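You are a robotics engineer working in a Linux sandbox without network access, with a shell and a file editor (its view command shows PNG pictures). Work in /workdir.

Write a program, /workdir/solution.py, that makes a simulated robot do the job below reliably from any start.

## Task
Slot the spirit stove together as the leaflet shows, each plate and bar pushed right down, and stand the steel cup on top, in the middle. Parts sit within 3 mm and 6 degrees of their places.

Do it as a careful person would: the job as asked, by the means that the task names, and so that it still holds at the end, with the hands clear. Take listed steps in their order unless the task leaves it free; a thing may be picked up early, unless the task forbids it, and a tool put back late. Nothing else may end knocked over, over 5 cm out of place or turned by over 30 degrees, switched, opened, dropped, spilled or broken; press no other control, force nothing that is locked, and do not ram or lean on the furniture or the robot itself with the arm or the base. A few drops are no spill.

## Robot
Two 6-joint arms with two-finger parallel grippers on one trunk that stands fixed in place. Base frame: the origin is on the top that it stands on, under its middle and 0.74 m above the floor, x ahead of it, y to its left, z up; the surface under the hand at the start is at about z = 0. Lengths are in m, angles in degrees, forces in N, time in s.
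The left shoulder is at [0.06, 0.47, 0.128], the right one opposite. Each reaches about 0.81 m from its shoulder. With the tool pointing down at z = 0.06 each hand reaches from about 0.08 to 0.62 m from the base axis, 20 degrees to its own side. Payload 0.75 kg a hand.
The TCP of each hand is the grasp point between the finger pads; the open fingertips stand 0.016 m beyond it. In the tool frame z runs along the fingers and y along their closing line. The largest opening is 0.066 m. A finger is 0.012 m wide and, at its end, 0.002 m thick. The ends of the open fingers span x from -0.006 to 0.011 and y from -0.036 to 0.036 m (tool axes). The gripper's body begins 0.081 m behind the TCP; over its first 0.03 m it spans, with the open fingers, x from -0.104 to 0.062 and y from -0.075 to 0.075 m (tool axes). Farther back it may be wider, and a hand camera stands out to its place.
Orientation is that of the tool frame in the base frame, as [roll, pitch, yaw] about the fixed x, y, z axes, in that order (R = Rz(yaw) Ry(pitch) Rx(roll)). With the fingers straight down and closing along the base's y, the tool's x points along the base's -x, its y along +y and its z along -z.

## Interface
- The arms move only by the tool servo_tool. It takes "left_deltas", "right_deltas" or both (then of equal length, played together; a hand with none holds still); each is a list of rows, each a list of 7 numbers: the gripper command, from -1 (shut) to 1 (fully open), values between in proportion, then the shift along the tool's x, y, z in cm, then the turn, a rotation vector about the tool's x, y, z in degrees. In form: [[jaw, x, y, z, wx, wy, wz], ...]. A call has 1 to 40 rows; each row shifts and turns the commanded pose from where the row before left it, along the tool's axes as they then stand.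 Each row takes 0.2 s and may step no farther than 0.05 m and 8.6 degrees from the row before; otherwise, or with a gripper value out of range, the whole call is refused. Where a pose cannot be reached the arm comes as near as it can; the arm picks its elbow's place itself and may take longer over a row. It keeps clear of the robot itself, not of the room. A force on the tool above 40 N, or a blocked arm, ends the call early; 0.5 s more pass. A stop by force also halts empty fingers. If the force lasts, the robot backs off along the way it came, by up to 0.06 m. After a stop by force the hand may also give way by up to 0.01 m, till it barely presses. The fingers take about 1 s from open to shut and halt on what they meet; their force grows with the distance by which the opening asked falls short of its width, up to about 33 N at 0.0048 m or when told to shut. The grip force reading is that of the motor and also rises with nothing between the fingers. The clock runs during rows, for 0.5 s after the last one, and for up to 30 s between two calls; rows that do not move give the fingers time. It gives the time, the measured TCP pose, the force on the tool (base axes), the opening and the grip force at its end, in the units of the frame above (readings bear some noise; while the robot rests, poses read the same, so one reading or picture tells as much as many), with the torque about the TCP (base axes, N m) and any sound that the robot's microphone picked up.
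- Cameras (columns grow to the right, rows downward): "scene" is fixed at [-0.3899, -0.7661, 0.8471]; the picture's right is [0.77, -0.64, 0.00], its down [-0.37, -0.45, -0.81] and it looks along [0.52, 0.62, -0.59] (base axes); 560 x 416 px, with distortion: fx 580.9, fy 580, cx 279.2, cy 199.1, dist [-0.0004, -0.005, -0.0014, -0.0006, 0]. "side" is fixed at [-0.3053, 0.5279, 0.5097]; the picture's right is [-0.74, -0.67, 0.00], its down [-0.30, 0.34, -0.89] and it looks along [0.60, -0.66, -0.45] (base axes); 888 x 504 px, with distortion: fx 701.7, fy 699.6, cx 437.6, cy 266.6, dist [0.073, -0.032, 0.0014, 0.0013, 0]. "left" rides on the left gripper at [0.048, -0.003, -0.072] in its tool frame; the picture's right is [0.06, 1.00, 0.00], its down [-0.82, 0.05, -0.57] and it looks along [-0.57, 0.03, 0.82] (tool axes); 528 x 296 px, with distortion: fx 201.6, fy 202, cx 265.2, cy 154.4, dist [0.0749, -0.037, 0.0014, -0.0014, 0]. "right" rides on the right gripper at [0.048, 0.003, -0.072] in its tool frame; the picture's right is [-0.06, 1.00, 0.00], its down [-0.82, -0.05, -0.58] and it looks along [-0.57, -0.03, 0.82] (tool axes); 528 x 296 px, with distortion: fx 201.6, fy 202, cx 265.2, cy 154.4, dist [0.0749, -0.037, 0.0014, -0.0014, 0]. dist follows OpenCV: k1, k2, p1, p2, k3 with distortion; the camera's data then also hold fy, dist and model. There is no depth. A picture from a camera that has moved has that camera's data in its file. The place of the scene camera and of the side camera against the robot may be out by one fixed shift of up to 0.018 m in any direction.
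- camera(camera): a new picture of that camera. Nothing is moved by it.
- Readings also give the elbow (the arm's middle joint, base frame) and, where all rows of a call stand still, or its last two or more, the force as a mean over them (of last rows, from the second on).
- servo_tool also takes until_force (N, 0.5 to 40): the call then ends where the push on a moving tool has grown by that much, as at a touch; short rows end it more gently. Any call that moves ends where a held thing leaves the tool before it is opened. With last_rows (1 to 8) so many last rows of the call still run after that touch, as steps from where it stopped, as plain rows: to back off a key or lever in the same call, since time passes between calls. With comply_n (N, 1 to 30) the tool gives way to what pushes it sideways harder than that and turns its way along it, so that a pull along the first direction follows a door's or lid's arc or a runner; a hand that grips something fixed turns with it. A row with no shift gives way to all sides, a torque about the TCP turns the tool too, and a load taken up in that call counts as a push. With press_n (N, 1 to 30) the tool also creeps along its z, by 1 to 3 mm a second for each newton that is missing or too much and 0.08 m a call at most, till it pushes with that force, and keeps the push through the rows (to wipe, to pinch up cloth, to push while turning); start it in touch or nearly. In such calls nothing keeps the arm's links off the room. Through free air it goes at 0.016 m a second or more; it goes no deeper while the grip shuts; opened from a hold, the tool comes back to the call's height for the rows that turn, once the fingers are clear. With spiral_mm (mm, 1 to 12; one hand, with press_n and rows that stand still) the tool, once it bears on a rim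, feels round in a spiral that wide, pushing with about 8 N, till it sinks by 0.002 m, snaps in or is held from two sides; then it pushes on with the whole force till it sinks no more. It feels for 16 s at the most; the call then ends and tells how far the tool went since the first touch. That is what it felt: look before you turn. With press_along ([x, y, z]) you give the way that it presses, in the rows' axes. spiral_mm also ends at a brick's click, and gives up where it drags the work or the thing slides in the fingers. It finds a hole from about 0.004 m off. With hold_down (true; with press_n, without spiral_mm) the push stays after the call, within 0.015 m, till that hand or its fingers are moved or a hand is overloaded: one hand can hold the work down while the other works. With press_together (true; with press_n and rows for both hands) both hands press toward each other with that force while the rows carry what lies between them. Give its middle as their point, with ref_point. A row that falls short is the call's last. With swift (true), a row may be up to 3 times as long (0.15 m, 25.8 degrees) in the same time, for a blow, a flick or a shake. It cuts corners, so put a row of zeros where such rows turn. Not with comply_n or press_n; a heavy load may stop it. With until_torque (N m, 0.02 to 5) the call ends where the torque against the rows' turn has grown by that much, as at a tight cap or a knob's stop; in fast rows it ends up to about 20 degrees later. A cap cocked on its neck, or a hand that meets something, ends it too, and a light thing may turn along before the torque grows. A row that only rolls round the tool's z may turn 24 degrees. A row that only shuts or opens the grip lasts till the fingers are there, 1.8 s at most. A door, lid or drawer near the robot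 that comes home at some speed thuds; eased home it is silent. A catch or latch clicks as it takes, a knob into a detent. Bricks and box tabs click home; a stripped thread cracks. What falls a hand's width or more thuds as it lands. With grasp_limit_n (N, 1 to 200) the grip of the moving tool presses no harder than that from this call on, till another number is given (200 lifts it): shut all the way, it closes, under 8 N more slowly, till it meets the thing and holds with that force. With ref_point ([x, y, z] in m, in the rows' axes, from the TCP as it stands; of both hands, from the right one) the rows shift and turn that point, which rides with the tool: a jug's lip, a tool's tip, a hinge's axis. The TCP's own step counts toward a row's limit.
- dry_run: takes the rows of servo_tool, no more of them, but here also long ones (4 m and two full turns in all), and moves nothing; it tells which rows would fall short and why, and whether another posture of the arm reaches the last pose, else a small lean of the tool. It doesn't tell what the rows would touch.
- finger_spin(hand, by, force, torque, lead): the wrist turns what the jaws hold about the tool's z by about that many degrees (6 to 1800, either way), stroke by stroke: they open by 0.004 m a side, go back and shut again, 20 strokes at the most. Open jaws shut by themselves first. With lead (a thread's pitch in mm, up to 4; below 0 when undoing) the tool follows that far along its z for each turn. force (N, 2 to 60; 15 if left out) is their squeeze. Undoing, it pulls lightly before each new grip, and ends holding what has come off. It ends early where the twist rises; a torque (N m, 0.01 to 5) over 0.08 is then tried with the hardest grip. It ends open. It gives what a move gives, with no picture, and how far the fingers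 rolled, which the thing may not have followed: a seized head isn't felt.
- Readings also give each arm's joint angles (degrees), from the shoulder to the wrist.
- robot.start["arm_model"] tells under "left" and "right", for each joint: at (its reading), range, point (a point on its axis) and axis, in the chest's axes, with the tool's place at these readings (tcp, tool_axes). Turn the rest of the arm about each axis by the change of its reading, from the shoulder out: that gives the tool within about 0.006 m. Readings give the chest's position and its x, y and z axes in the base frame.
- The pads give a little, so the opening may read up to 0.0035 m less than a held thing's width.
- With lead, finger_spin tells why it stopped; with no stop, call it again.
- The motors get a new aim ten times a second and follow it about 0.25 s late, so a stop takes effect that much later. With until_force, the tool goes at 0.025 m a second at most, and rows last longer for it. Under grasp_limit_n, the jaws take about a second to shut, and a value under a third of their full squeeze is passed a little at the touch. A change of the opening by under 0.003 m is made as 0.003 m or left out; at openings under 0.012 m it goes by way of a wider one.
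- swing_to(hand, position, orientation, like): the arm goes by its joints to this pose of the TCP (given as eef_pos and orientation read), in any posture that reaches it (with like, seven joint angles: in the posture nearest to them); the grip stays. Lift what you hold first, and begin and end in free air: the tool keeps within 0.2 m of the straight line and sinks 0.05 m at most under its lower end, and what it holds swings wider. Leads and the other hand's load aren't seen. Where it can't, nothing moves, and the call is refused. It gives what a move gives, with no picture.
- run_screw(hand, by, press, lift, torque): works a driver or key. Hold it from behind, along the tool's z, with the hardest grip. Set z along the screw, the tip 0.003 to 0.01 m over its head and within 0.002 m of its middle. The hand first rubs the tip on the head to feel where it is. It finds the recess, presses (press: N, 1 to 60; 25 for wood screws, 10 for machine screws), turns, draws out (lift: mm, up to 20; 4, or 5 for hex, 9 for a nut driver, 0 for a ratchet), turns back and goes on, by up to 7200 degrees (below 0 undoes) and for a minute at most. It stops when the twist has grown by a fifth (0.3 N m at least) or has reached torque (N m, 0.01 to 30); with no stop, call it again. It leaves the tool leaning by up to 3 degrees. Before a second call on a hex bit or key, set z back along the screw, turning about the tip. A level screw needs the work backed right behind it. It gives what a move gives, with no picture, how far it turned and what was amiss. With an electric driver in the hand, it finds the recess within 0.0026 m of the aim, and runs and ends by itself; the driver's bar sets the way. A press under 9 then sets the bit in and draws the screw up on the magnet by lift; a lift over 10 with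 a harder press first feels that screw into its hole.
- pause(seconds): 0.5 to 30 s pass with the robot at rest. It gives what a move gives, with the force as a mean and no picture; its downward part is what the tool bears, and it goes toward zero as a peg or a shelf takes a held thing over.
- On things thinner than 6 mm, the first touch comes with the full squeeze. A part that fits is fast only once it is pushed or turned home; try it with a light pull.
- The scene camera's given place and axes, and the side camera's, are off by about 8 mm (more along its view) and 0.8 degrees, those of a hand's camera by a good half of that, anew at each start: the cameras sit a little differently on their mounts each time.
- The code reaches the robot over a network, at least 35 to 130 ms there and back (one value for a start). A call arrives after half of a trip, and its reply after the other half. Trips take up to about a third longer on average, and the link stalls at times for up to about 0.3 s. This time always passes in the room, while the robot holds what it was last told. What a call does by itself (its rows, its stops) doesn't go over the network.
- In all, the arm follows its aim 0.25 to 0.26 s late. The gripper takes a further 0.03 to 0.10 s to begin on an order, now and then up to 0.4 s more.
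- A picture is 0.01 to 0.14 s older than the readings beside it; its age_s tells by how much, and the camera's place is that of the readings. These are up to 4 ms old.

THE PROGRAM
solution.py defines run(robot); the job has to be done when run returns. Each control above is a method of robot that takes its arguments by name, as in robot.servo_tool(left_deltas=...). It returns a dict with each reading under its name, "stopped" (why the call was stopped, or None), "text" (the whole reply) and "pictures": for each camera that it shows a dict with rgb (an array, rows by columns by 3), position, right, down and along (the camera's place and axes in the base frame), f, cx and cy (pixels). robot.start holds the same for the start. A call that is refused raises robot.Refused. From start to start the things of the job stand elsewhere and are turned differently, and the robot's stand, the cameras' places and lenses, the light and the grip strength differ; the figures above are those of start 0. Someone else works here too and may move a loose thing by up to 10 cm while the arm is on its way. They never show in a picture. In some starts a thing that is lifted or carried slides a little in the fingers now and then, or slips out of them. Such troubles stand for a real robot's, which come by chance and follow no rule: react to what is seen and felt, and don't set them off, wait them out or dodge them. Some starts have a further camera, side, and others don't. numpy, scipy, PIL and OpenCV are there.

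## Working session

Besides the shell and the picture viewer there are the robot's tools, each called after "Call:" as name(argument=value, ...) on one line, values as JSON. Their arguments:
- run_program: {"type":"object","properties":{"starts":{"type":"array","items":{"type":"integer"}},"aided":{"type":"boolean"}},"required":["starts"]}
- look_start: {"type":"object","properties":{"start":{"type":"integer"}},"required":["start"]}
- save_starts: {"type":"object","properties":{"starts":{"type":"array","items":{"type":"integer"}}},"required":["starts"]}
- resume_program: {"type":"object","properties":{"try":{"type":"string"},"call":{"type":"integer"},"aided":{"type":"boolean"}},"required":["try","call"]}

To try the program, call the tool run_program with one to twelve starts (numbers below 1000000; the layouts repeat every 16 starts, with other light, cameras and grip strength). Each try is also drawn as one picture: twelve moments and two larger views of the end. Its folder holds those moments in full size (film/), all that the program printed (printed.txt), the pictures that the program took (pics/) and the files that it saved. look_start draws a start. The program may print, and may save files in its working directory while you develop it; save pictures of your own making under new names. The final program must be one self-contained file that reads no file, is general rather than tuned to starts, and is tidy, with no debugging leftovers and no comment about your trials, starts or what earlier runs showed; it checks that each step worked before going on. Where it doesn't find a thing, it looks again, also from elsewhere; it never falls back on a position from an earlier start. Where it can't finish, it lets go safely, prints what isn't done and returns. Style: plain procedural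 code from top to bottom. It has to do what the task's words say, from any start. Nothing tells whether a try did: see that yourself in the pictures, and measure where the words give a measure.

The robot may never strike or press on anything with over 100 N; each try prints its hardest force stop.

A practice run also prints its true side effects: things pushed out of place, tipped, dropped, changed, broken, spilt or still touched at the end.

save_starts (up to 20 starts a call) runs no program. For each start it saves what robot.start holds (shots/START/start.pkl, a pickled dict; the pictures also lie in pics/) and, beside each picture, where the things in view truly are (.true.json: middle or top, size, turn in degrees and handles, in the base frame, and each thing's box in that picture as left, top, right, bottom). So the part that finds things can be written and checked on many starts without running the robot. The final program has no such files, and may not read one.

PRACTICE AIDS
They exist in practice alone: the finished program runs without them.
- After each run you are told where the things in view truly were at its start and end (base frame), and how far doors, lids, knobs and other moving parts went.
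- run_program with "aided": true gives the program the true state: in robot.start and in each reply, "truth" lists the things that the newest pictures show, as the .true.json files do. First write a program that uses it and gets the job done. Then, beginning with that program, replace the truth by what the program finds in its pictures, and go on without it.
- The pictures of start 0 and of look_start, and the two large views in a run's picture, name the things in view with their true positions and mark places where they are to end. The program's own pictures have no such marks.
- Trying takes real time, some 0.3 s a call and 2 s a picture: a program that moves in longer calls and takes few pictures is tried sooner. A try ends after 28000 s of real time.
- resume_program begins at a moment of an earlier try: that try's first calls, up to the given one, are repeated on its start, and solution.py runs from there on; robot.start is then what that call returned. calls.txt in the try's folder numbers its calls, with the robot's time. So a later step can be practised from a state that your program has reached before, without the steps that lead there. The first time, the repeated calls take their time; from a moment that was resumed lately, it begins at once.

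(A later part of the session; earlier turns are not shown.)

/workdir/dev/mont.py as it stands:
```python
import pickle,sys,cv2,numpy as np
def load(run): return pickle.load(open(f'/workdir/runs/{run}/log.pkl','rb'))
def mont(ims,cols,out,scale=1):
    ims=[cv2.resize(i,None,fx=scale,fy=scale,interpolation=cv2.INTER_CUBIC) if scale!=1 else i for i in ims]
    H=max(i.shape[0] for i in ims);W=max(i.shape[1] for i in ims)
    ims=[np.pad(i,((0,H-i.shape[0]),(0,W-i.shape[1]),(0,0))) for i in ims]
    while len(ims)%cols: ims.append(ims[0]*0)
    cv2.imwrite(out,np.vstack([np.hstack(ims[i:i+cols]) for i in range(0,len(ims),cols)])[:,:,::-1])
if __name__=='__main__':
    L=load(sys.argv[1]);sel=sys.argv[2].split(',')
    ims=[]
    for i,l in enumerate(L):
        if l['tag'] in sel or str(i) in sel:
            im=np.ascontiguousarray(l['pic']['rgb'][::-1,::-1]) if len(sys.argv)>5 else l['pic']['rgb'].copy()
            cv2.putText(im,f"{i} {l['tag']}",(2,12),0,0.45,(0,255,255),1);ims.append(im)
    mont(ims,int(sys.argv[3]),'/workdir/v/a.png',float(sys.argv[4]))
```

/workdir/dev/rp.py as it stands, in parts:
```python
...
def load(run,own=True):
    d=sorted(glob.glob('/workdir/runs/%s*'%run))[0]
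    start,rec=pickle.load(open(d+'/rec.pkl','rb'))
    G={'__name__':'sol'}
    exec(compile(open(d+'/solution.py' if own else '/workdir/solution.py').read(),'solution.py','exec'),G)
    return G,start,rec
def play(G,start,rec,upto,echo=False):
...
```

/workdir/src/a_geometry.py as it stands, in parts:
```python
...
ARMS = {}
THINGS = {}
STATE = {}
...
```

```bash
cd /workdir; L=runs/021_start15/log.txt; n=$(grep -n "SETBACK the vent" $L | cut -d: -f1); m=$(grep -n "> set_down .* vent" $L | head -1 | cut -d: -f1); grep " SET " $L | cut -c1-100;  head -$m $L | grep "TRUE side\|TRUE stove pan" | tail -3; sed -n "$m,${n}p" $L | cut -c1-150 | grep -v "fit .*/pan" | head -75
```

```text
106  174.5 SET burner [ 0.4 -0.1  0.   0.5 -0.3 -0.1]
155  222.5 SET flame ring [ 0.1  0.7 -0.1  1.  -0.2  0.8]
208  278.1 SET first side plate [-0.2  0.1 -0.   0.4 -0.2 -0.1]
280  382.0 SET second side plate [ 0.   0.5 -0.3 -0.1 -0.4  0. ]
390  501.2 SET vent plate [-0.4 -0.2  0.2 -0.1  0.3 -0. ]
473  589.2 SET door plate [-0.  -0.   0.3  0.2 -0.3  0.4]
529  656.0 SET long bar [ 0.2 -0.3  0.2  0.1  0.5  0.3]
587  726.0 SET short bar [ 0.   0.2 -0.6  0.2  0.1  0.3]
635  782.2 SET cup [-0.1 -0.3  0.   0.2 -0.   0.1]
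267  369.0       TRUE side plate [234. 233.  46.] P [  1.1 -60. ] yaw 178.0 tilt 0 [ 8. 84.]
268  369.8       TRUE side plate [235. 233.  44.] P [  0.1 -60.1] yaw 178.0 tilt 0 [ 6. 82.]
269  370.6       TRUE side plate [235. 233.  44.] P [  0.1 -60.1] yaw 178.0 tilt 1 [ 6. 82.]
294  398.5 > set_down left vent plate pan
295  403.6       TRUE vent plate [269. 446. 101.] P [ -22.7 -274.6] yaw 14.0 tilt 0 [ 63. 140.]
296  407.3       TRUE vent plate [282. 172. 160.] P [-50.   -1.6] yaw -92.0 tilt 2 [120. 200.]
296  407.3   travel left q [-54.1   4.   90.4   2.1  87.   36.8] at [286.3 163.5 194.1] err [-0.3  0.1 -6. ]
297  408.3       TRUE vent plate [282. 168. 145.] P [-50.2   2.4] yaw -92.0 tilt 1 [107. 184.]
297  408.3     steer left z 180.3 err [ 0.1 -2.8 -0.4] rot [ 0.  -0.1 -0.1] Fz 5.4 w 2.6
297  408.3 > go_and_watch vent plate
298  413.2       TRUE vent plate [282. 169. 144.] P [-50.1   1.4] yaw -92.0 tilt 1 [105. 183.]
298  413.2   travel right q [ 92.9  19.7  79.4 -42.4  60.9  73.3] at [152.1  63.2 187.8] err [  1.1  -1.1 -11.5]
300  414.3     fit right/vent plate share 0.64 len 777 tw [ 0.1  0.4  0.8  0.6  0.  -1.7] chi 1
301  416.1       TRUE vent plate [281. 169. 143.] P [-49.1   1.4] yaw -92.0 tilt 1 [105. 182.]
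303  417.7       TRUE vent plate [283. 170. 136.] P [-51.1   0.3] yaw -93.0 tilt 0 [ 98. 174.]
303  417.7     steer left z 169.7 err [ 0.6 -1.8  0. ] rot [ 0.  -0.1  0. ] Fz 5.5 w 2.6
304  418.8       TRUE vent plate [283. 171. 134.] P [-51.   -0.7] yaw -92.0 tilt 0 [ 96. 173.]
305  418.8     fit right/vent plate share 0.66 len 770 tw [-0.1 -0.   0.1 -0.2  0.5 -0.2] chi 0
306  420.5       TRUE vent plate [282. 171. 134.] P [-50.   -0.6] yaw -92.0 tilt 0 [ 96. 172.]
308  421.9       TRUE vent plate [283. 171. 131.] P [-51.   -0.7] yaw -92.0 tilt 0 [ 93. 169.]
308  421.9     nudge left [-0.2  0.4 -4.3] got [ 0.3  0.1 -3. ] rot [-0.1 -0.2  0. ] z 165.2 Fz 5.8 w 2.6
310  422.9     fit right/vent plate share 0.61 len 768 tw [ 0.  -0.   0.1 -0.2  0.3 -0. ] chi 0
311  424.7       TRUE vent plate [283. 172. 131.] P [-51.   -1.7] yaw -92.0 tilt 0 [ 93. 169.]
313  426.1       TRUE vent plate [283. 171. 128.] P [-51.   -0.7] yaw -92.0 tilt 0 [ 89. 166.]
313  426.1     nudge left [-0.2  0.1 -5.7] got [ 0.4 -0.4 -2.9] rot [-0.3 -0.2  0. ] z 161.7 Fz 6.2 w 2.6
313  426.1 > push_home left vent plate pan
314  426.9       TRUE vent plate [283. 171. 125.] P [-51.   -0.7] yaw -92.0 tilt 0 [ 86. 163.]
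314  426.9     nudge left [-0.3  0.3 -3. ] got [-0.2 -0.1 -2.8] rot [-0.1 -0.1  0. ] z 158.9 Fz 6.4 w 2.6
315  427.6       TRUE vent plate [282. 172. 121.] P [-50.   -1.6] yaw -92.0 tilt 0 [ 83. 160.]
315  427.6     nudge left [-0.4  0.4 -3. ] got [-0.7  1.2 -3.5] rot [0.1 0.1 0. ] z 155.4 Fz 4.7 w 2.6
316  428.4       TRUE vent plate [282. 172. 119.] P [-50.   -1.6] yaw -92.0 tilt 0 [ 81. 158.]
316  428.4     nudge left [-0.1  0.  -3. ] got [ 0.1  0.  -1.9] rot [-0.1 -0.1  0. ] z 153.5 Fz 5.0 w 2.6
317  429.2       TRUE vent plate [282. 172. 118.] P [-50.   -1.6] yaw -92.0 tilt 1 [ 79. 156.]
317  429.2     nudge left [-0.2  0.1 -3. ] got [-0.1 -0.3 -2. ] rot [-0.1 -0.1 -0.1] z 151.5 Fz 5.6 w 2.6
318  429.9       TRUE vent plate [283. 172. 116.] P [-51.   -1.7] yaw -92.0 tilt 1 [ 77. 155.]
318  429.9     nudge left [-0.2  0.1 -3. ] got [ 0.3 -0.5 -1.6] rot [-0.1 -0.1  0. ] z 149.9 Fz 6.9 w 2.6
319  430.7       TRUE vent plate [282. 172. 112.] P [-50.   -1.6] yaw -92.0 tilt 1 [ 74. 151.]
319  430.7     nudge left [-0.3  0.3 -3. ] got [-0.7  1.  -3.3] rot [0.  0.1 0. ] z 146.6 Fz 5.8 w 2.6
320  431.7       TRUE vent plate [282. 172. 106.] P [-50.   -1.6] yaw -92.0 tilt 1 [ 67. 144.]
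320  431.7     nudge left [-0.1  0.1 -8. ] got [ 0.1 -0.7 -7. ] rot [ 0. -0.  0.] z 139.5 Fz 5.9 w 2.6
321  432.7       TRUE vent plate [282. 172.  97.] P [-50.   -1.6] yaw -92.0 tilt 1 [ 58. 136.]
321  432.7     nudge left [-0.1  0.1 -8. ] got [-0.2  0.4 -8.6] rot [ 0.  -0.  -0.1] z 130.9 Fz 6.4 w 2.6
322  433.7       TRUE vent plate [283. 172.  89.] P [-51.   -1.7] yaw -92.0 tilt 1 [ 50. 128.]
322  433.7     nudge left [-0.1  0.1 -8. ] got [ 0.5 -0.7 -7.8] rot [ 0. -0.  0.] z 123.0 Fz 5.1 w 2.6
323  434.4       TRUE side plate [230. 113.  44.] P [-1.1 60. ] yaw -2.0 tilt 0 [ 6. 82.]
323  434.4       TRUE vent plate [282. 173.  86.] P [-49.9  -2.6] yaw -92.0 tilt 1 [ 48. 125.]
323  434.4     nudge left [-0.1  0.2 -3. ] got [-0.8  1.2 -2.9] rot [0.1 0.1 0. ] z 120.1 Fz 5.9 w 2.6
324  435.2       TRUE vent plate [282. 172.  83.] P [-50.   -1.6] yaw -92.0 tilt 1 [ 44. 122.]
324  435.2     nudge left [ 0.  -0.1 -3. ] got [ 0.2 -0.5 -3. ] rot [-0.1 -0.1 -0.1] z 117.1 Fz 6.0 w 2.6
325  436.0       TRUE vent plate [282. 172.  80.] P [-50.   -1.6] yaw -92.0 tilt 1 [ 41. 119.]
325  436.0     nudge left [-0.   0.1 -3. ] got [ 0.1  0.  -3.3] rot [0.  0.  0.1] z 113.8 Fz 6.7 w 2.6
326  436.8       TRUE side plate [230. 114.  44.] P [-1.1 59. ] yaw -2.0 tilt 1 [ 6. 82.]
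326  436.8       TRUE vent plate [282. 172.  77.] P [-50.   -1.6] yaw -92.0 tilt 1 [ 38. 116.]
326  436.8     nudge left [-0.  0. -3.] got [-0.5  0.1 -3. ] rot [-0.1 -0.   0. ] z 110.8 Fz 5.4 w 2.6
327  437.6       TRUE vent plate [282. 172.  74.] P [-50.   -1.6] yaw -92.0 tilt 1 [ 36. 113.]
327  437.6     nudge left [ 0.   0.1 -3. ] got [ 0.1 -0.1 -2.6] rot [ 0.1 -0.   0. ] z 108.1 Fz 5.5 w 2.6
328  438.5       TRUE side plate [230. 114.  44.] P [-1.1 59. ] yaw -2.0 tilt 2 [ 6. 82.]
328  438.5       TRUE side plate [235. 234.  44.] P [  0.2 -61.1] yaw 178.0 tilt 1 [ 6. 82.]
328  438.5       TRUE vent plate [282. 173.  66.] P [-49.9  -2.6] yaw -92.0 tilt 1 [ 28. 105.]
328  438.5     nudge left [ 0.1 -0.  -8. ] got [ 0.1  0.1 -7.8] rot [-0.1 -0.  -0.1] z 100.3 Fz 5.9 w 2.6
329  439.5       TRUE vent plate [282. 172.  58.] P [-50.   -1.6] yaw -92.0 tilt 1 [19. 97.]
329  439.5     nudge left [ 0.   0.1 -8. ] got [ 0.  -0.1 -8.6] rot [ 0. -0.  0.] z 91.7 Fz 5.7 w 2.6
330  440.5       TRUE vent plate [282. 172.  50.] P [-50.   -1.6] yaw -92.0 tilt 1 [11. 89.]
330  440.5     nudge left [ 0.  0. -8.] got [ 0.1 -0.1 -8.3] rot [ 0.  -0.  -0.1] z 83.5 Fz 6.7 w 2.6
331  441.2       TRUE vent plate [282. 172.  48.] P [-50.   -1.6] yaw -92.0 tilt 1 [ 9. 86.]
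331  441.2     nudge left [-0.   0.1 -3. ] got [ 0.  -0.2 -2.3] rot [ 0. -0.  0.] z 81.2 Fz 6.7 w 2.6
332  442.0       TRUE side plate [230. 114.  44.] P [-1.1 59. ] yaw -2.0 tilt 0 [ 6. 82.]
332  442.0       TRUE vent plate [283. 172.  45.] P [-51.   -1.7] yaw -92.0 tilt 1 [ 6. 83.]
332  442.0     nudge left [-0.   0.1 -3. ] got [ 0.1  0.  -2.9] rot [ 0.  -0.   0.1] z 78.3 Fz 8.8 w 2.6
333  442.8       TRUE side plate [231. 113.  44.] P [-2.1 60. ] yaw -2.0 tilt 0 [ 6. 82.]
333  442.8       TRUE vent plate [283. 172.  44.] P [-51.   -1.7] yaw -92.0 tilt 0 [ 6. 82.]
333  442.8     nudge left [-0.   0.1 -3. ] got [ 0.3 -0.5 -0.6] rot [-0.2 -0.2  0. ] z 77.7 Fz 13.4 w 2.6
334  443.6     nudge left [ 0. -0. -3.] got [ 0.4 -0.1  0. ] rot [0.  0.  0.1] z 77.7 Fz 21.8 w 2.6
335  444.6     nudge left [0.  0.  6.9] got [-0.2  0.1 -0. ] rot [0. 0. 0.] z 77.7 Fz 4.4 w 2.6
337  445.6     fit right/vent plate share 0.65 len 293 tw [-1.5  1.4  1.  -6.   4.3 -4.1] chi 20
337  445.6   offset vent plate [10.  -5.6]
337  445.6 SETBACK the vent plate does not go down
```

```bash
cd /workdir && export OMP_NUM_THREADS=1 OPENBLAS_NUM_THREADS=1; df -h /tmp /workdir | cat; du -sh runs; cat > dev/snap3.py <<'E'
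# snap3.py RUNS : belief before every grasp and every set_down -> /tmp/sd_RUN.pkl
import sys,copy;sys.path.insert(0,'/workdir/dev')
from rp import *
def state(G):
    return copy.deepcopy(dict(ARMS={h:{k:v for k,v in a.items() if k!='lens'} for h,a in G['ARMS'].items()},THINGS={n:{k:v for k,v in t.items() if k!='shape'} for n,t in G['THINGS'].items()},STATE={k:v for k,v in G['STATE'].items() if k!='robot'}))
if __name__=='__main__':
  for run in sys.argv[1:]:
    G,start,rec=load(run);out=[]
    def wrap(fn):
        f=G[fn]
        def g(*a):
            out.append((fn,a,len(G['_REC']),state(G)));return f(*a)
        G[fn]=g
    for fn in('grasp','set_down','advance'): wrap(fn)
    with contextlib.redirect_stderr(sys.stdout): play(G,start,rec,9999)
    lens={h:{k:v for k,v in G['ARMS'][h]['lens'].items() if k!='image'} for h in G['HANDS']}
    pickle.dump((lens,out),open('/tmp/sd_%s.pkl'%run,'wb'));print(run,len(out),len(G['_REC']),len(rec),flush=True)
E
(python3 dev/snap3.py 019_start1 019_start3 020_start6 020_start8 020_start9 020_start10 020_start4 > /tmp/o1 2>&1 &  python3 dev/snap3.py 021_start4 021_start7 021_start12 021_start13 021_start14 021_start15 >/tmp/o2 2>&1; wait); cat /tmp/o1 /tmp/o2
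```

```text
Filesystem      Size  Used Avail Use% Mounted on
/dev/vda        252G  3.9G   78G   5% /
/dev/vda        252G  3.9G   78G   5% /
2.2G	runs
Still running in the background as job /tmp/bash_jobs.1000/f7fa1262c2b2 (pid 6415).
```

```bash
cd /workdir && export OMP_NUM_THREADS=1 OPENBLAS_NUM_THREADS=1; cat /tmp/o1 /tmp/o2; cat > dev/slide.py <<'E'
# in-hand drift of the carried thing's true centre, in the read tool frame
import sys,glob,pickle,numpy as np
from scipy.spatial.transform import Rotation as R
np.set_printoptions(precision=0,suppress=True,linewidth=220)
for pre in sys.argv[1:]:
  for d in sorted(glob.glob('/workdir/runs/%s*'%pre)):
    try: st,rec=pickle.load(open(d+'/rec.pkl','rb'))
    except Exception: continue
    cur={}
    for i,(n,k,o) in enumerate(rec):
        if n=='camera' or 'left_width' not in o: continue
        for h in('left','right'):
            if o[h+'_gripper_force']<20 or o[h+'_width']<0.0008: cur.pop(h,None);continue
            Rm=R.from_euler('xyz',o[h+'_orientation'],degrees=True).as_matrix();p=np.array(o[h+'_eef_pos'])
            ts=[t for t in o.get('truth') or [] if 'rest' not in t['name'] and 'pan' not in t['name']]
            if h not in cur:
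                if not ts: continue
                t=min(ts,key=lambda t:np.linalg.norm(t['centre']-p-Rm[:,2]*0.03));cur[h]=[t['name'],None,None]
            ts=[t for t in ts if t['name']==cur[h][0]]
            if not ts: continue
            t=min(ts,key=lambda t:np.linalg.norm(t['centre']-p-Rm[:,2]*0.03));c=Rm.T@(t['centre']-p)*1000
            if cur[h][1] is not None and np.linalg.norm(c-cur[h][1])>3.2 and np.linalg.norm(c)<100: print(d[14:],i+1,h,t['name'],'jump',c-cur[h][1],'tilt',cur[h][2],'->',t['tilt'],'z',t['centre'][2],'rows',len(k.get(h+'_deltas',[])))
            cur[h][1:]=c,t['tilt']
E
python3 dev/slide.py 015 016 019 020 021
```

```text
019_start1 47 567 567
019_start3 46 540 540
020_start6 45 546 546
020_start8 46 566 566
020_start9 47 580 580
020_start10 45 549 549
020_start4 49 475 475
021_start4 52 691 691
021_start7 45 539 539
021_start12 47 598 598
021_start13 45 529 529
021_start14 39 479 479
021_start15 50 637 637
015_start5 57 left spirit burner jump [-1. -5.  0.] tilt 0 -> 1 z 0.088 rows 13
015_start5 245 left vent plate jump [-6. -1.  0.] tilt 0 -> 1 z 0.168 rows 14
015_start5 416 left long pot bar jump [-5. -1.  0.] tilt 1 -> 2 z 0.148 rows 16
016_start0 57 left spirit burner jump [ 5.  3. -3.] tilt 0 -> 1 z 0.084 rows 11
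016_start0 114 left flame ring jump [ 4. -0. -2.] tilt 0 -> 1 z 0.109 rows 8
016_start0 160 left side plate jump [-3.  5. -1.] tilt 0 -> 1 z 0.11 rows 7
016_start0 208 right side plate jump [4. 6. 3.] tilt 0 -> 1 z 0.104 rows 12
016_start0 287 left vent plate jump [-5. -5.  0.] tilt 0 -> 1 z 0.167 rows 14
016_start0 351 right door plate jump [ 2. -5.  5.] tilt 1 -> 0 z 0.168 rows 11
016_start0 490 left long pot bar jump [-1. -8.  4.] tilt 1 -> 1 z 0.149 rows 18
016_start0 542 right short pot bar jump [5. 5. 2.] tilt 0 -> 1 z 0.158 rows 8
016_start0 600 right steel cup jump [-3. -3.  2.] tilt 1 -> 3 z 0.18 rows 12
016_start1 107 left flame ring jump [-3. -2.  0.] tilt 0 -> 1 z 0.105 rows 19
016_start11 60 left spirit burner jump [ 1. -3. -2.] tilt 0 -> 1 z 0.081 rows 13
016_start11 259 left vent plate jump [-6.  1. -2.] tilt 0 -> 1 z 0.17 rows 20
016_start11 384 left long pot bar jump [-5.  1.  2.] tilt 0 -> 3 z 0.149 rows 22
016_start2 152 left side plate jump [-3. -2.  0.] tilt 0 -> 2 z 0.112 rows 23
016_start2 314 right door plate jump [ 2.  2. -2.] tilt 1 -> 0 z 0.167 rows 15
016_start9 97 left spirit burner jump [-1. -6. -1.] tilt 0 -> 2 z 0.08 rows 9
016_start9 187 left side plate jump [-11.   2.   0.] tilt 0 -> 1 z 0.106 rows 17
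016_start9 238 right side plate jump [-3. -4.  2.] tilt 1 -> 0 z 0.107 rows 17
016_start9 294 left vent plate jump [ 4. -3. -1.] tilt 1 -> 1 z 0.163 rows 12
019_start1 63 left spirit burner jump [-2.  0.  7.] tilt 0 -> 1 z 0.073 rows 9
019_start1 116 left flame ring jump [-3. -2. -0.] tilt 1 -> 1 z 0.103 rows 18
019_start1 165 left side plate jump [ 2. -2.  2.] tilt 0 -> 1 z 0.106 rows 12
019_start1 223 right side plate jump [ 4. -5. -2.] tilt 1 -> 0 z 0.133 rows 11
019_start1 241 left side plate jump [-6. -3.  4.] tilt 0 -> 1 z 0.109 rows 34
019_start1 358 left door plate jump [-8. -6. 12.] tilt 0 -> 1 z 0.219 rows 40
019_start3 63 left spirit burner jump [-2. -3. -0.] tilt 0 -> 0 z 0.081 rows 8
019_start3 158 left side plate jump [ 3. -4. -0.] tilt 0 -> 1 z 0.107 rows 7
019_start3 210 left side plate jump [-3. -4.  0.] tilt 1 -> 2 z 0.11 rows 12
019_start3 263 left vent plate jump [-6. -1. -0.] tilt 0 -> 1 z 0.164 rows 16
019_start3 326 left door plate jump [-1. -9.  1.] tilt 0 -> 1 z 0.172 rows 9
019_start3 387 left long pot bar jump [-8. -1.  0.] tilt 0 -> 1 z 0.143 rows 17
019_start3 439 left short pot bar jump [11. -9. -0.] tilt 0 -> 1 z 0.157 rows 24
019_start3 508 left steel cup jump [-8. -3.  1.] tilt 0 -> 1 z 0.182 rows 13
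019_start9 63 left spirit burner jump [-0. -6. -0.] tilt 0 -> 2 z 0.078 rows 9
019_start9 173 left side plate jump [-12.   2.   1.] tilt 0 -> 1 z 0.101 rows 17
019_start9 225 right side plate jump [-3. -3.  2.] tilt 1 -> 0 z 0.11 rows 17
019_start9 283 left vent plate jump [ 2. -4. -1.] tilt 1 -> 1 z 0.16 rows 12
019_start9 370 left door plate jump [  4. -18.   4.] tilt 2 -> 2 z 0.17 rows 33
020_start10 63 left spirit burner jump [  5. -11.   1.] tilt 0 -> 1 z 0.077 rows 14
020_start10 111 left flame ring jump [-1. -4.  1.] tilt 0 -> 1 z 0.106 rows 10
020_start10 159 left side plate jump [1. 4. 1.] tilt 0 -> 1 z 0.107 rows 6
020_start10 209 right side plate jump [-3. -0. 10.] tilt 1 -> 1 z 0.051 rows 2
020_start10 212 right side plate jump [ 1. -8. -4.] tilt 1 -> 0 z 0.1 rows 27
020_start10 273 left vent plate jump [-13.   2.   7.] tilt 0 -> 1 z 0.155 rows 13
020_start10 337 right door plate jump [-2. -4.  4.] tilt 0 -> 1 z 0.172 rows 13
020_start10 355 right door plate jump [ 3. -1.  3.] tilt 0 -> 3 z 0.118 rows 1
020_start10 403 left long pot bar jump [-12.  -2.   3.] tilt 0 -> 1 z 0.139 rows 16
020_start10 459 left short pot bar jump [ 3. -5.  0.] tilt 0 -> 2 z 0.166 rows 9
020_start10 516 left steel cup jump [ 2. -7.  2.] tilt 0 -> 1 z 0.18 rows 10
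020_start4 218 right side plate jump [2. 2. 2.] tilt 0 -> 1 z 0.113 rows 13
020_start4 276 left vent plate jump [ 3.  2. -1.] tilt 0 -> 1 z 0.166 rows 16
020_start4 339 right door plate jump [10. -6.  6.] tilt 0 -> 0 z 0.167 rows 16
020_start6 164 left side plate jump [1. 4. 1.] tilt 1 -> 2 z 0.102 rows 16
020_start6 218 right side plate jump [ 7.  2. -4.] tilt 0 -> 0 z 0.109 rows 13
020_start6 276 left vent plate jump [-13.  -5.   3.] tilt 0 -> 2 z 0.156 rows 15
020_start6 341 left door plate jump [-4. 10. -1.] tilt 2 -> 2 z 0.171 rows 11
020_start6 404 left long pot bar jump [-6. -2.  4.] tilt 0 -> 0 z 0.137 rows 9
020_start6 457 left short pot bar jump [ 3. 13. -4.] tilt 0 -> 2 z 0.159 rows 20
020_start6 514 left steel cup jump [-2.  4. -0.] tilt 1 -> 1 z 0.181 rows 10
020_start7 127 left flame ring jump [-1. -3. -4.] tilt 0 -> 1 z 0.098 rows 14
020_start7 176 left side plate jump [ 1. -3. -1.] tilt 0 -> 0 z 0.109 rows 21
020_start8 123 left flame ring jump [ 4. -2. -4.] tilt 0 -> 1 z 0.104 rows 10
020_start8 172 left side plate jump [ 2. -4. -1.] tilt 0 -> 0 z 0.106 rows 12
020_start8 230 right side plate jump [-14.  -2.  -1.] tilt 0 -> 1 z 0.108 rows 18
020_start8 285 left vent plate jump [-5.  2. -1.] tilt 0 -> 1 z 0.16 rows 10
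020_start8 418 left long pot bar jump [ -2. -12.   5.] tilt 0 -> 0 z 0.143 rows 23
020_start8 476 right short pot bar jump [-12.   0.  -3.] tilt 0 -> 1 z 0.161 rows 16
020_start8 534 right steel cup jump [-6. -2. -3.] tilt 0 -> 2 z 0.182 rows 13
020_start9 63 left spirit burner jump [-0. -7. -2.] tilt 0 -> 1 z 0.08 rows 9
020_start9 167 left side plate jump [-13.   3.   1.] tilt 0 -> 1 z 0.106 rows 17
020_start9 220 right side plate jump [-3. -4.  1.] tilt 1 -> 0 z 0.106 rows 17
020_start9 279 left vent plate jump [ 4. -3. -1.] tilt 0 -> 1 z 0.162 rows 12
020_start9 367 left door plate jump [  3. -20.   3.] tilt 2 -> 1 z 0.171 rows 33
020_start9 431 left long pot bar jump [ 1. -4. -1.] tilt 0 -> 1 z 0.143 rows 9
020_start9 484 right short pot bar jump [-5. -5.  3.] tilt 1 -> 0 z 0.158 rows 16
021_start12 159 left side plate jump [ 4. -2. -0.] tilt 0 -> 1 z 0.107 rows 13
021_start12 566 left steel cup jump [-1.  3. -0.] tilt 0 -> 2 z 0.184 rows 12
021_start13 63 left spirit burner jump [-3. -4. -0.] tilt 0 -> 1 z 0.079 rows 12
021_start13 111 left flame ring jump [-3. -1.  0.] tilt 0 -> 1 z 0.101 rows 8
021_start13 159 left side plate jump [-4. -2. -1.] tilt 0 -> 1 z 0.108 rows 10
021_start13 213 left side plate jump [ 2. -9.  1.] tilt 1 -> 2 z 0.113 rows 17
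021_start13 264 left vent plate jump [-2.  3. -1.] tilt 0 -> 1 z 0.165 rows 21
021_start13 390 left long pot bar jump [-4.  5. -2.] tilt 0 -> 1 z 0.139 rows 23
021_start13 442 left short pot bar jump [ 3. -8.  2.] tilt 1 -> 1 z 0.159 rows 15
021_start14 63 left spirit burner jump [-2. -6. -1.] tilt 0 -> 1 z 0.079 rows 11
021_start14 112 left flame ring jump [  6. -13.  -1.] tilt 0 -> 1 z 0.104 rows 12
021_start14 160 left side plate jump [-25.  16.   3.] tilt 0 -> 1 z 0.101 rows 21
021_start14 213 right side plate jump [10. -6. -0.] tilt 0 -> 1 z 0.103 rows 13
021_start14 269 left vent plate jump [-10.   0.   0.] tilt 1 -> 1 z 0.161 rows 10
021_start14 276 left vent plate jump [ 0. -0.  4.] tilt 0 -> 0 z 0.132 rows 2
021_start14 287 left vent plate jump [ 0. -0.  5.] tilt 1 -> 1 z 0.121 rows 1
021_start14 312 left vent plate jump [-6.  0.  0.] tilt 4 -> 0 z 0.044 rows 3
021_start14 317 left vent plate jump [ 3. -0. -2.] tilt 1 -> 1 z 0.045 rows 1
021_start14 346 right door plate jump [22. -1.  3.] tilt 0 -> 0 z 0.166 rows 22
021_start14 410 left long pot bar jump [-11.  -1.   1.] tilt 0 -> 1 z 0.14 rows 13
021_start15 73 left spirit burner jump [-0. -9.  2.] tilt 0 -> 2 z 0.08 rows 18
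021_start15 121 left flame ring jump [-0. -4.  2.] tilt 0 -> 1 z 0.102 rows 10
021_start15 243 left side plate jump [  9. -13.  -1.] tilt 1 -> 1 z 0.11 rows 33
021_start15 296 left vent plate jump [-7.  1.  1.] tilt 0 -> 2 z 0.16 rows 16
021_start15 342 left vent plate jump [-3. -0.  1.] tilt 2 -> 11 z 0.174 rows 8
021_start15 406 right door plate jump [-1. -3.  5.] tilt 0 -> 1 z 0.167 rows 15
021_start15 489 left long pot bar jump [-7. -1.  2.] tilt 1 -> 1 z 0.141 rows 18
021_start15 545 left short pot bar jump [-5.  0. 11.] tilt 0 -> 16 z 0.064 rows 4
021_start15 546 left short pot bar jump [ 9. -9. -2.] tilt 16 -> 17 z 0.152 rows 25
021_start15 603 left steel cup jump [-0. -5.  1.] tilt 1 -> 1 z 0.18 rows 12
021_start4 63 left spirit burner jump [-3. -1. -1.] tilt 0 -> 1 z 0.077 rows 13
021_start4 348 left vent plate jump [ 2.  2. -1.] tilt 0 -> 1 z 0.162 rows 15
021_start4 416 right door plate jump [ 7. -5.  3.] tilt 0 -> 0 z 0.173 rows 16
021_start4 600 left short pot bar jump [-4. -5.  4.] tilt 0 -> 1 z 0.162 rows 31
021_start7 113 left flame ring jump [-1. -3. -3.] tilt 1 -> 2 z 0.096 rows 14
021_start7 162 left side plate jump [ 1. -4. -0.] tilt 0 -> 0 z 0.11 rows 23
021_start7 216 right side plate jump [-1.  0.  5.] tilt 0 -> 1 z 0.102 rows 14
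021_start7 333 right door plate jump [-5.  2.  0.] tilt 1 -> 1 z 0.167 rows 22
021_start7 359 right door plate jump [0. 1. 6.] tilt 2 -> 2 z 0.081 rows 3
```

```bash
cd /workdir; awk '$1>=268 && $1<=332' runs/021_start14/log.txt | cut -c1-150 | grep -v "fit .*/pan\|TRUE side" | awk '!/nudge/ || NR%1==0' | grep -v "TRUE" | head -70; awk '$1>=543 && $1<=562' runs/021_start15/log.txt | cut -c1-150 | grep -v "fit .*/pan"
```

```text
269  355.4   travel left q [-59.7  10.3  81.9   3.9  90.7   6.3] at [270.2 117.4 195.9] err [ 2.2  1.9 -6.7]
270  356.4     steer left z 182.8 err [ 1.2 -2.5 -2.2] rot [ 0.1  0.1 -0.2] Fz 2.9 w 2.6
270  356.4 > go_and_watch vent plate
271  360.2   travel right q [ 67.8 -10.4 102.1   6.1  51.4  -7. ] at [212.1 -80.7 253. ] err [ 2.3  0.4 -5.5]
273  361.3     fit right/vent plate share 0.63 len 603 tw [ 0.3  0.1  0.5  1.1 -0.1  1.7] chi 1
276  364.7     nudge left [ -0.7   2.5 -11.3] got [-0.9  1.2 -9.7] rot [ 0.  -0.  -0.1] z 171.2 Fz 3.0 w 2.6
278  365.8     fit right/vent plate share 0.62 len 582 tw [-0.6  0.1  0.4 -1.6  1.  -6.3] chi 88
281  368.9     nudge left [ 0.1 -2.  -1.1] got [0. 0. 0.] rot [ 0.  0. -0.] z 170.9 Fz -0.5 w 2.6
283  370.0     fit right/vent plate share 0.61 len 580 tw [ 0.2 -0.   0.  -0.1  0.1 -0.3] chi 1
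286  373.3     nudge left [-0.  -0.  -6.1] got [ 0.9 -0.9 -2.7] rot [-0.6 -0.3 -0. ] z 168.4 Fz 4.1 w 2.6
286  373.3 > push_home left vent plate pan
287  374.1     nudge left [-0.3  0.4 -3. ] got [-0.8  0.2 -2.9] rot [ 0.1  0.  -0.1] z 165.5 Fz 3.8 w 2.6
288  375.0     nudge left [-0.1  0.2 -3. ] got [ 0.1  0.  -1.7] rot [-0.1 -0.2  0. ] z 163.8 Fz 4.7 w 2.6
289  375.8     nudge left [-0.2  0.3 -3. ] got [-0.1  0.2 -2.5] rot [ 0.1 -0.2  0. ] z 161.2 Fz 4.9 w 2.6
290  376.6     nudge left [-0.3  0.1 -3. ] got [ 0.   0.2 -2.3] rot [-0.1 -0.   0. ] z 158.9 Fz 4.2 w 2.6
291  377.4     nudge left [-0.3  0.1 -3. ] got [-0.4 -0.3 -1.9] rot [-0.1 -0.   0. ] z 157.1 Fz 5.1 w 2.6
292  378.1     nudge left [-0.2  0.2 -3. ] got [ 0.   0.1 -2.8] rot [-0.2 -0.1 -0.1] z 154.3 Fz 4.2 w 2.6
293  378.9     nudge left [-0.2  0.3 -3. ] got [-1.   0.8 -3.4] rot [0.2 0.1 0.1] z 150.8 Fz 4.6 w 2.6
294  380.1     nudge left [ 0.1 -0.  -8. ] got [-0.5  0.5 -6.9] rot [-0.3 -0.1  0. ] z 144.0 Fz 4.2 w 2.6
295  381.3     nudge left [ 0.1  0.  -8. ] got [ 0.2 -0.4 -4.3] rot [-0.3 -0.3  0.1] z 139.7 Fz 4.9 w 2.6
296  382.5     nudge left [-0.   0.2 -8. ] got [ 0.2  0.2 -7.9] rot [ 0.  -0.   0.1] z 131.8 Fz 6.6 w 2.6
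297  383.3     nudge left [-0.   0.1 -3. ] got [ 0.  -0.4 -3.6] rot [-0.1 -0.   0. ] z 128.2 Fz 6.2 w 2.6
298  384.1     nudge left [-0.   0.2 -3. ] got [ 0.6 -0.6 -2. ] rot [-0.3 -0.3  0. ] z 126.2 Fz 8.8 w 2.6
299  384.9     nudge left [-0.3  0.5 -3. ] got [ 0.4 -0.9 -0.9] rot [-0.3 -0.1  0. ] z 125.2 Fz 11.4 w 2.6
300  385.6     nudge left [ 0. -0. -3.] got [ 0.5 -0.3 -1. ] rot [-0.3 -0.3  0. ] z 124.2 Fz 12.0 w 2.6
301  386.4     nudge left [ 0. -0. -3.] got [ 0.5 -1.3 -0.9] rot [-0.4 -0.2  0. ] z 123.3 Fz 14.7 w 2.6
302  387.2     nudge left [ 0. -0. -3.] got [ 0.6 -1.  -0.8] rot [-0.4 -0.3  0. ] z 122.5 Fz 17.0 w 2.6
303  388.0     nudge left [ 0. -0. -3.] got [ 0.6 -1.  -0.8] rot [-0.3 -0.1  0. ] z 121.6 Fz 18.3 w 2.6
304  388.8     nudge left [ 0. -0. -3.] got [ 0.2 -0.7 -0.8] rot [-0.3 -0.1  0. ] z 120.8 Fz 20.8 w 2.6
305  389.8     nudge left [0.  0.  6.5] got [-0.5  0.8  0.8] rot [ 0.2  0.1 -0. ] z 121.5 Fz 11.0 w 2.6
307  390.9     fit right/vent plate share 0.60 len 439 tw [ 0.4  8.3 -0.4 -9.3 -0.9 -4.2] chi 300
307  390.9   offset vent plate [ 6.9 26.4]
308  392.4     nudge left [-0. -0. -3.] got [ 0.   0.1 -0. ] rot [-0. -0.  0.] z 121.7 Fz 18.3 w 2.6
309  393.3     nudge left [0.  0.  6.5] got [-0.3  0.6  0.3] rot [ 0.3  0.1 -0. ] z 122.0 Fz 7.1 w 2.6
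311  394.4     fit right/vent plate share 0.61 len 422 tw [ 0.1 -0.8  0.1  0.7  0.3  0.1] chi 2
311  394.4   offset vent plate [ 5.7 27.2]
312  409.0 STOPPED stopped in row 3 (left hand): it sank and bears again, or is held from two sides; the commanded pose is now the measured one
313  410.2     nudge left [ 2.7 -8.1 -3. ] got [ 0.4 -2.8  0.2] rot [ 0.2  0.3 -0.1] z 87.4 Fz 1.1 w 2.6
314  411.2     nudge left [ 1.9 -4.8 -3. ] got [ 1.4 -2.2  0.5] rot [ 0.4 -0.1 -0.1] z 87.9 Fz 6.9 w 2.6
315  412.2     nudge left [ 1.1 -3.6 -3. ] got [ 2.3 -2.4 -0.3] rot [ 0.  -0.1 -0. ] z 87.6 Fz 11.5 w 2.9
316  413.0     nudge left [-0.  0. -3.] got [ 0.3 -0.4 -0.4] rot [ 0.  -0.1 -0.1] z 87.2 Fz 15.7 w 2.6
317  413.8     nudge left [-0.  0. -3.] got [ 1.  -2.  -1.9] rot [-0.4 -0.2 -0.2] z 85.3 Fz 16.7 w 3.1
318  414.6     nudge left [ 0.  0. -3.] got [ 0.6 -1.1 -1.6] rot [-0.2 -0.1 -0.1] z 83.7 Fz 18.5 w 3.1
319  415.4     nudge left [ 0.  0. -3.] got [ 0.7 -1.2 -1.7] rot [-0.4 -0.2 -0.1] z 82.0 Fz 22.3 w 2.6
320  416.1     nudge left [0.  0.  4.7] got [-0.  -0.1 -0.1] rot [ 0.  -0.1 -0. ] z 81.9 Fz 13.4 w 2.6
322  417.2     fit right/vent plate share 0.56 len 250 tw [-1.  -6.2 -0.   1.   1.3  3.7] chi 191
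322  417.2   offset vent plate [ 6.3 -7.8]
323  419.1   jaws left 26 -> 26.5
324  419.9     steer left z 79.2 err [-0.  -0.3 -4.5] rot [ 0.1 -0.2  0.1] Fz -4.4 w 26.5
325  420.9     steer left z 89.2 err [-0.8 -0.9 -0.9] rot [ 0.1  0.2 -0.1] Fz -9.5 w 26.5
326  422.7     steer left z 134.2 err [-0.7  0.5  0.4] rot [-0.1  0.1  0.1] Fz -9.0 w 26.5
328  423.8     fit right/vent plate share 0.65 len 399 tw [-0.4 -0.1  0.6  0.6  0.4 -0. ] chi 1
330  425.7 SET vent plate [-0.4  0.   0.5  0.5  0.3 -0. ]
330  425.7 plan door plate cost 1.0 right right [-20.    0.   57.8]/12
330  425.7 > take door plate
331  430.0   travel right q [ 81.5  -2.6 106.7  -8.9  75.5  96.1] at [ 150.4 -150.   161.4] err [ 1.5 -1.9  1.1]
543  675.6       TRUE short pot bar [277. -62.  29.] P [-53.2 233.3] yaw 15.0 tilt 0 [16. 42.]
543  675.6       TRUE plate rest [ 290. -111.   11.] P [-67.9 281.8] yaw -75.0 tilt 0 [ 0. 21.]
543  675.6     steer left z 43.1 err [ 0.2  1.2 -1.6] rot [0.4 0.2 0.2] Fz -7.1 w 1.9
544  676.6       TRUE short pot bar [278. -64.  40.] P [-54.2 235.3] yaw 15.0 tilt 0 [27. 53.]
544  676.6     steer left z 53.1 err [ 0.4  0.2 -0.4] rot [ 0.2 -0.   0.2] Fz -6.3 w 1.9
545  678.1       TRUE short pot bar [275. -65.  64.] P [-51.3 236.4] yaw 14.0 tilt 16 [34. 93.]
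545  678.1     steer left z 88.1 err [-0.7  0.4  0.9] rot [-0.6 -0.  -0.1] Fz -9.0 w 1.9
545  678.1 plan short bar cost 0.1 left left [18.9  0.  11.7]/-12
545  678.1 > set_down left short bar pan
546  683.7       TRUE short pot bar [234. 175. 152.] P [-1.9 -2.1] yaw 178.0 tilt 17 [122. 182.]
546  683.7   travel left q [-51.7   6.9  93.3  -6.6  90.  -49.6] at [262.4 171.  176.4] err [-0.8  2.4  8.1]
547  684.9       TRUE short pot bar [237. 173. 124.] P [-5.  -0.2] yaw 177.0 tilt 16 [ 94. 154.]
547  684.9     steer left z 148.1 err [ 2.  -0.7 -0.2] rot [-0.1  0.1 -0. ] Fz 6.0 w 1.9
547  684.9 > go_and_watch short bar
548  689.9       TRUE short pot bar [236. 173. 122.] P [-4.  -0.1] yaw 177.0 tilt 16 [ 92. 152.]
548  689.9   travel right q [ 86.2  23.8  66.7 -22.8  63.2  45.2] at [172.1  89.4 201.6] err [ 3.8  0.7 -9. ]
550  691.0     fit right/short bar share 0.49 len 375 tw [ -0.6 -15.4   1.9   4.9  -1.4  -9.4] chi 69
551  693.0       TRUE short pot bar [236. 173. 121.] P [-4.  -0.1] yaw 177.0 tilt 16 [ 92. 151.]
553  695.0       TRUE short pot bar [232. 175. 123.] P [ 0.1 -2. ] yaw 175.0 tilt 2 [108. 137.]
553  695.0     steer left z 138.6 err [-0.9 -0.1  1.8] rot [ 0.1 -0.6 -0.2] Fz -4.5 w 1.9
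554  696.1       TRUE short pot bar [232. 174. 123.] P [ 0. -1.] yaw 176.0 tilt 2 [108. 137.]
555  696.1     fit right/short bar share 0.56 len 403 tw [-0.1  0.2 -0.6 -0.7 -0.  -0.3] chi 3
556  698.1       TRUE short pot bar [232. 173. 123.] P [0. 0.] yaw 176.0 tilt 1 [109. 137.]
558  700.1       TRUE short pot bar [234. 173. 119.] P [-2.  -0.1] yaw 176.0 tilt 1 [105. 134.]
558  700.1     nudge left [ 0.4  1.4 -8. ] got [ 1.5 -0.3 -4.1] rot [-0.4 -0.2  0.1] z 137.0 Fz 5.8 w 1.9
560  701.1     fit right/short bar share 0.57 len 396 tw [-0.1  0.1 -0.3 -0.4  0.   0.1] chi 2
561  703.1       TRUE short pot bar [234. 173. 118.] P [-2.  -0.1] yaw 176.0 tilt 1 [104. 132.]
```

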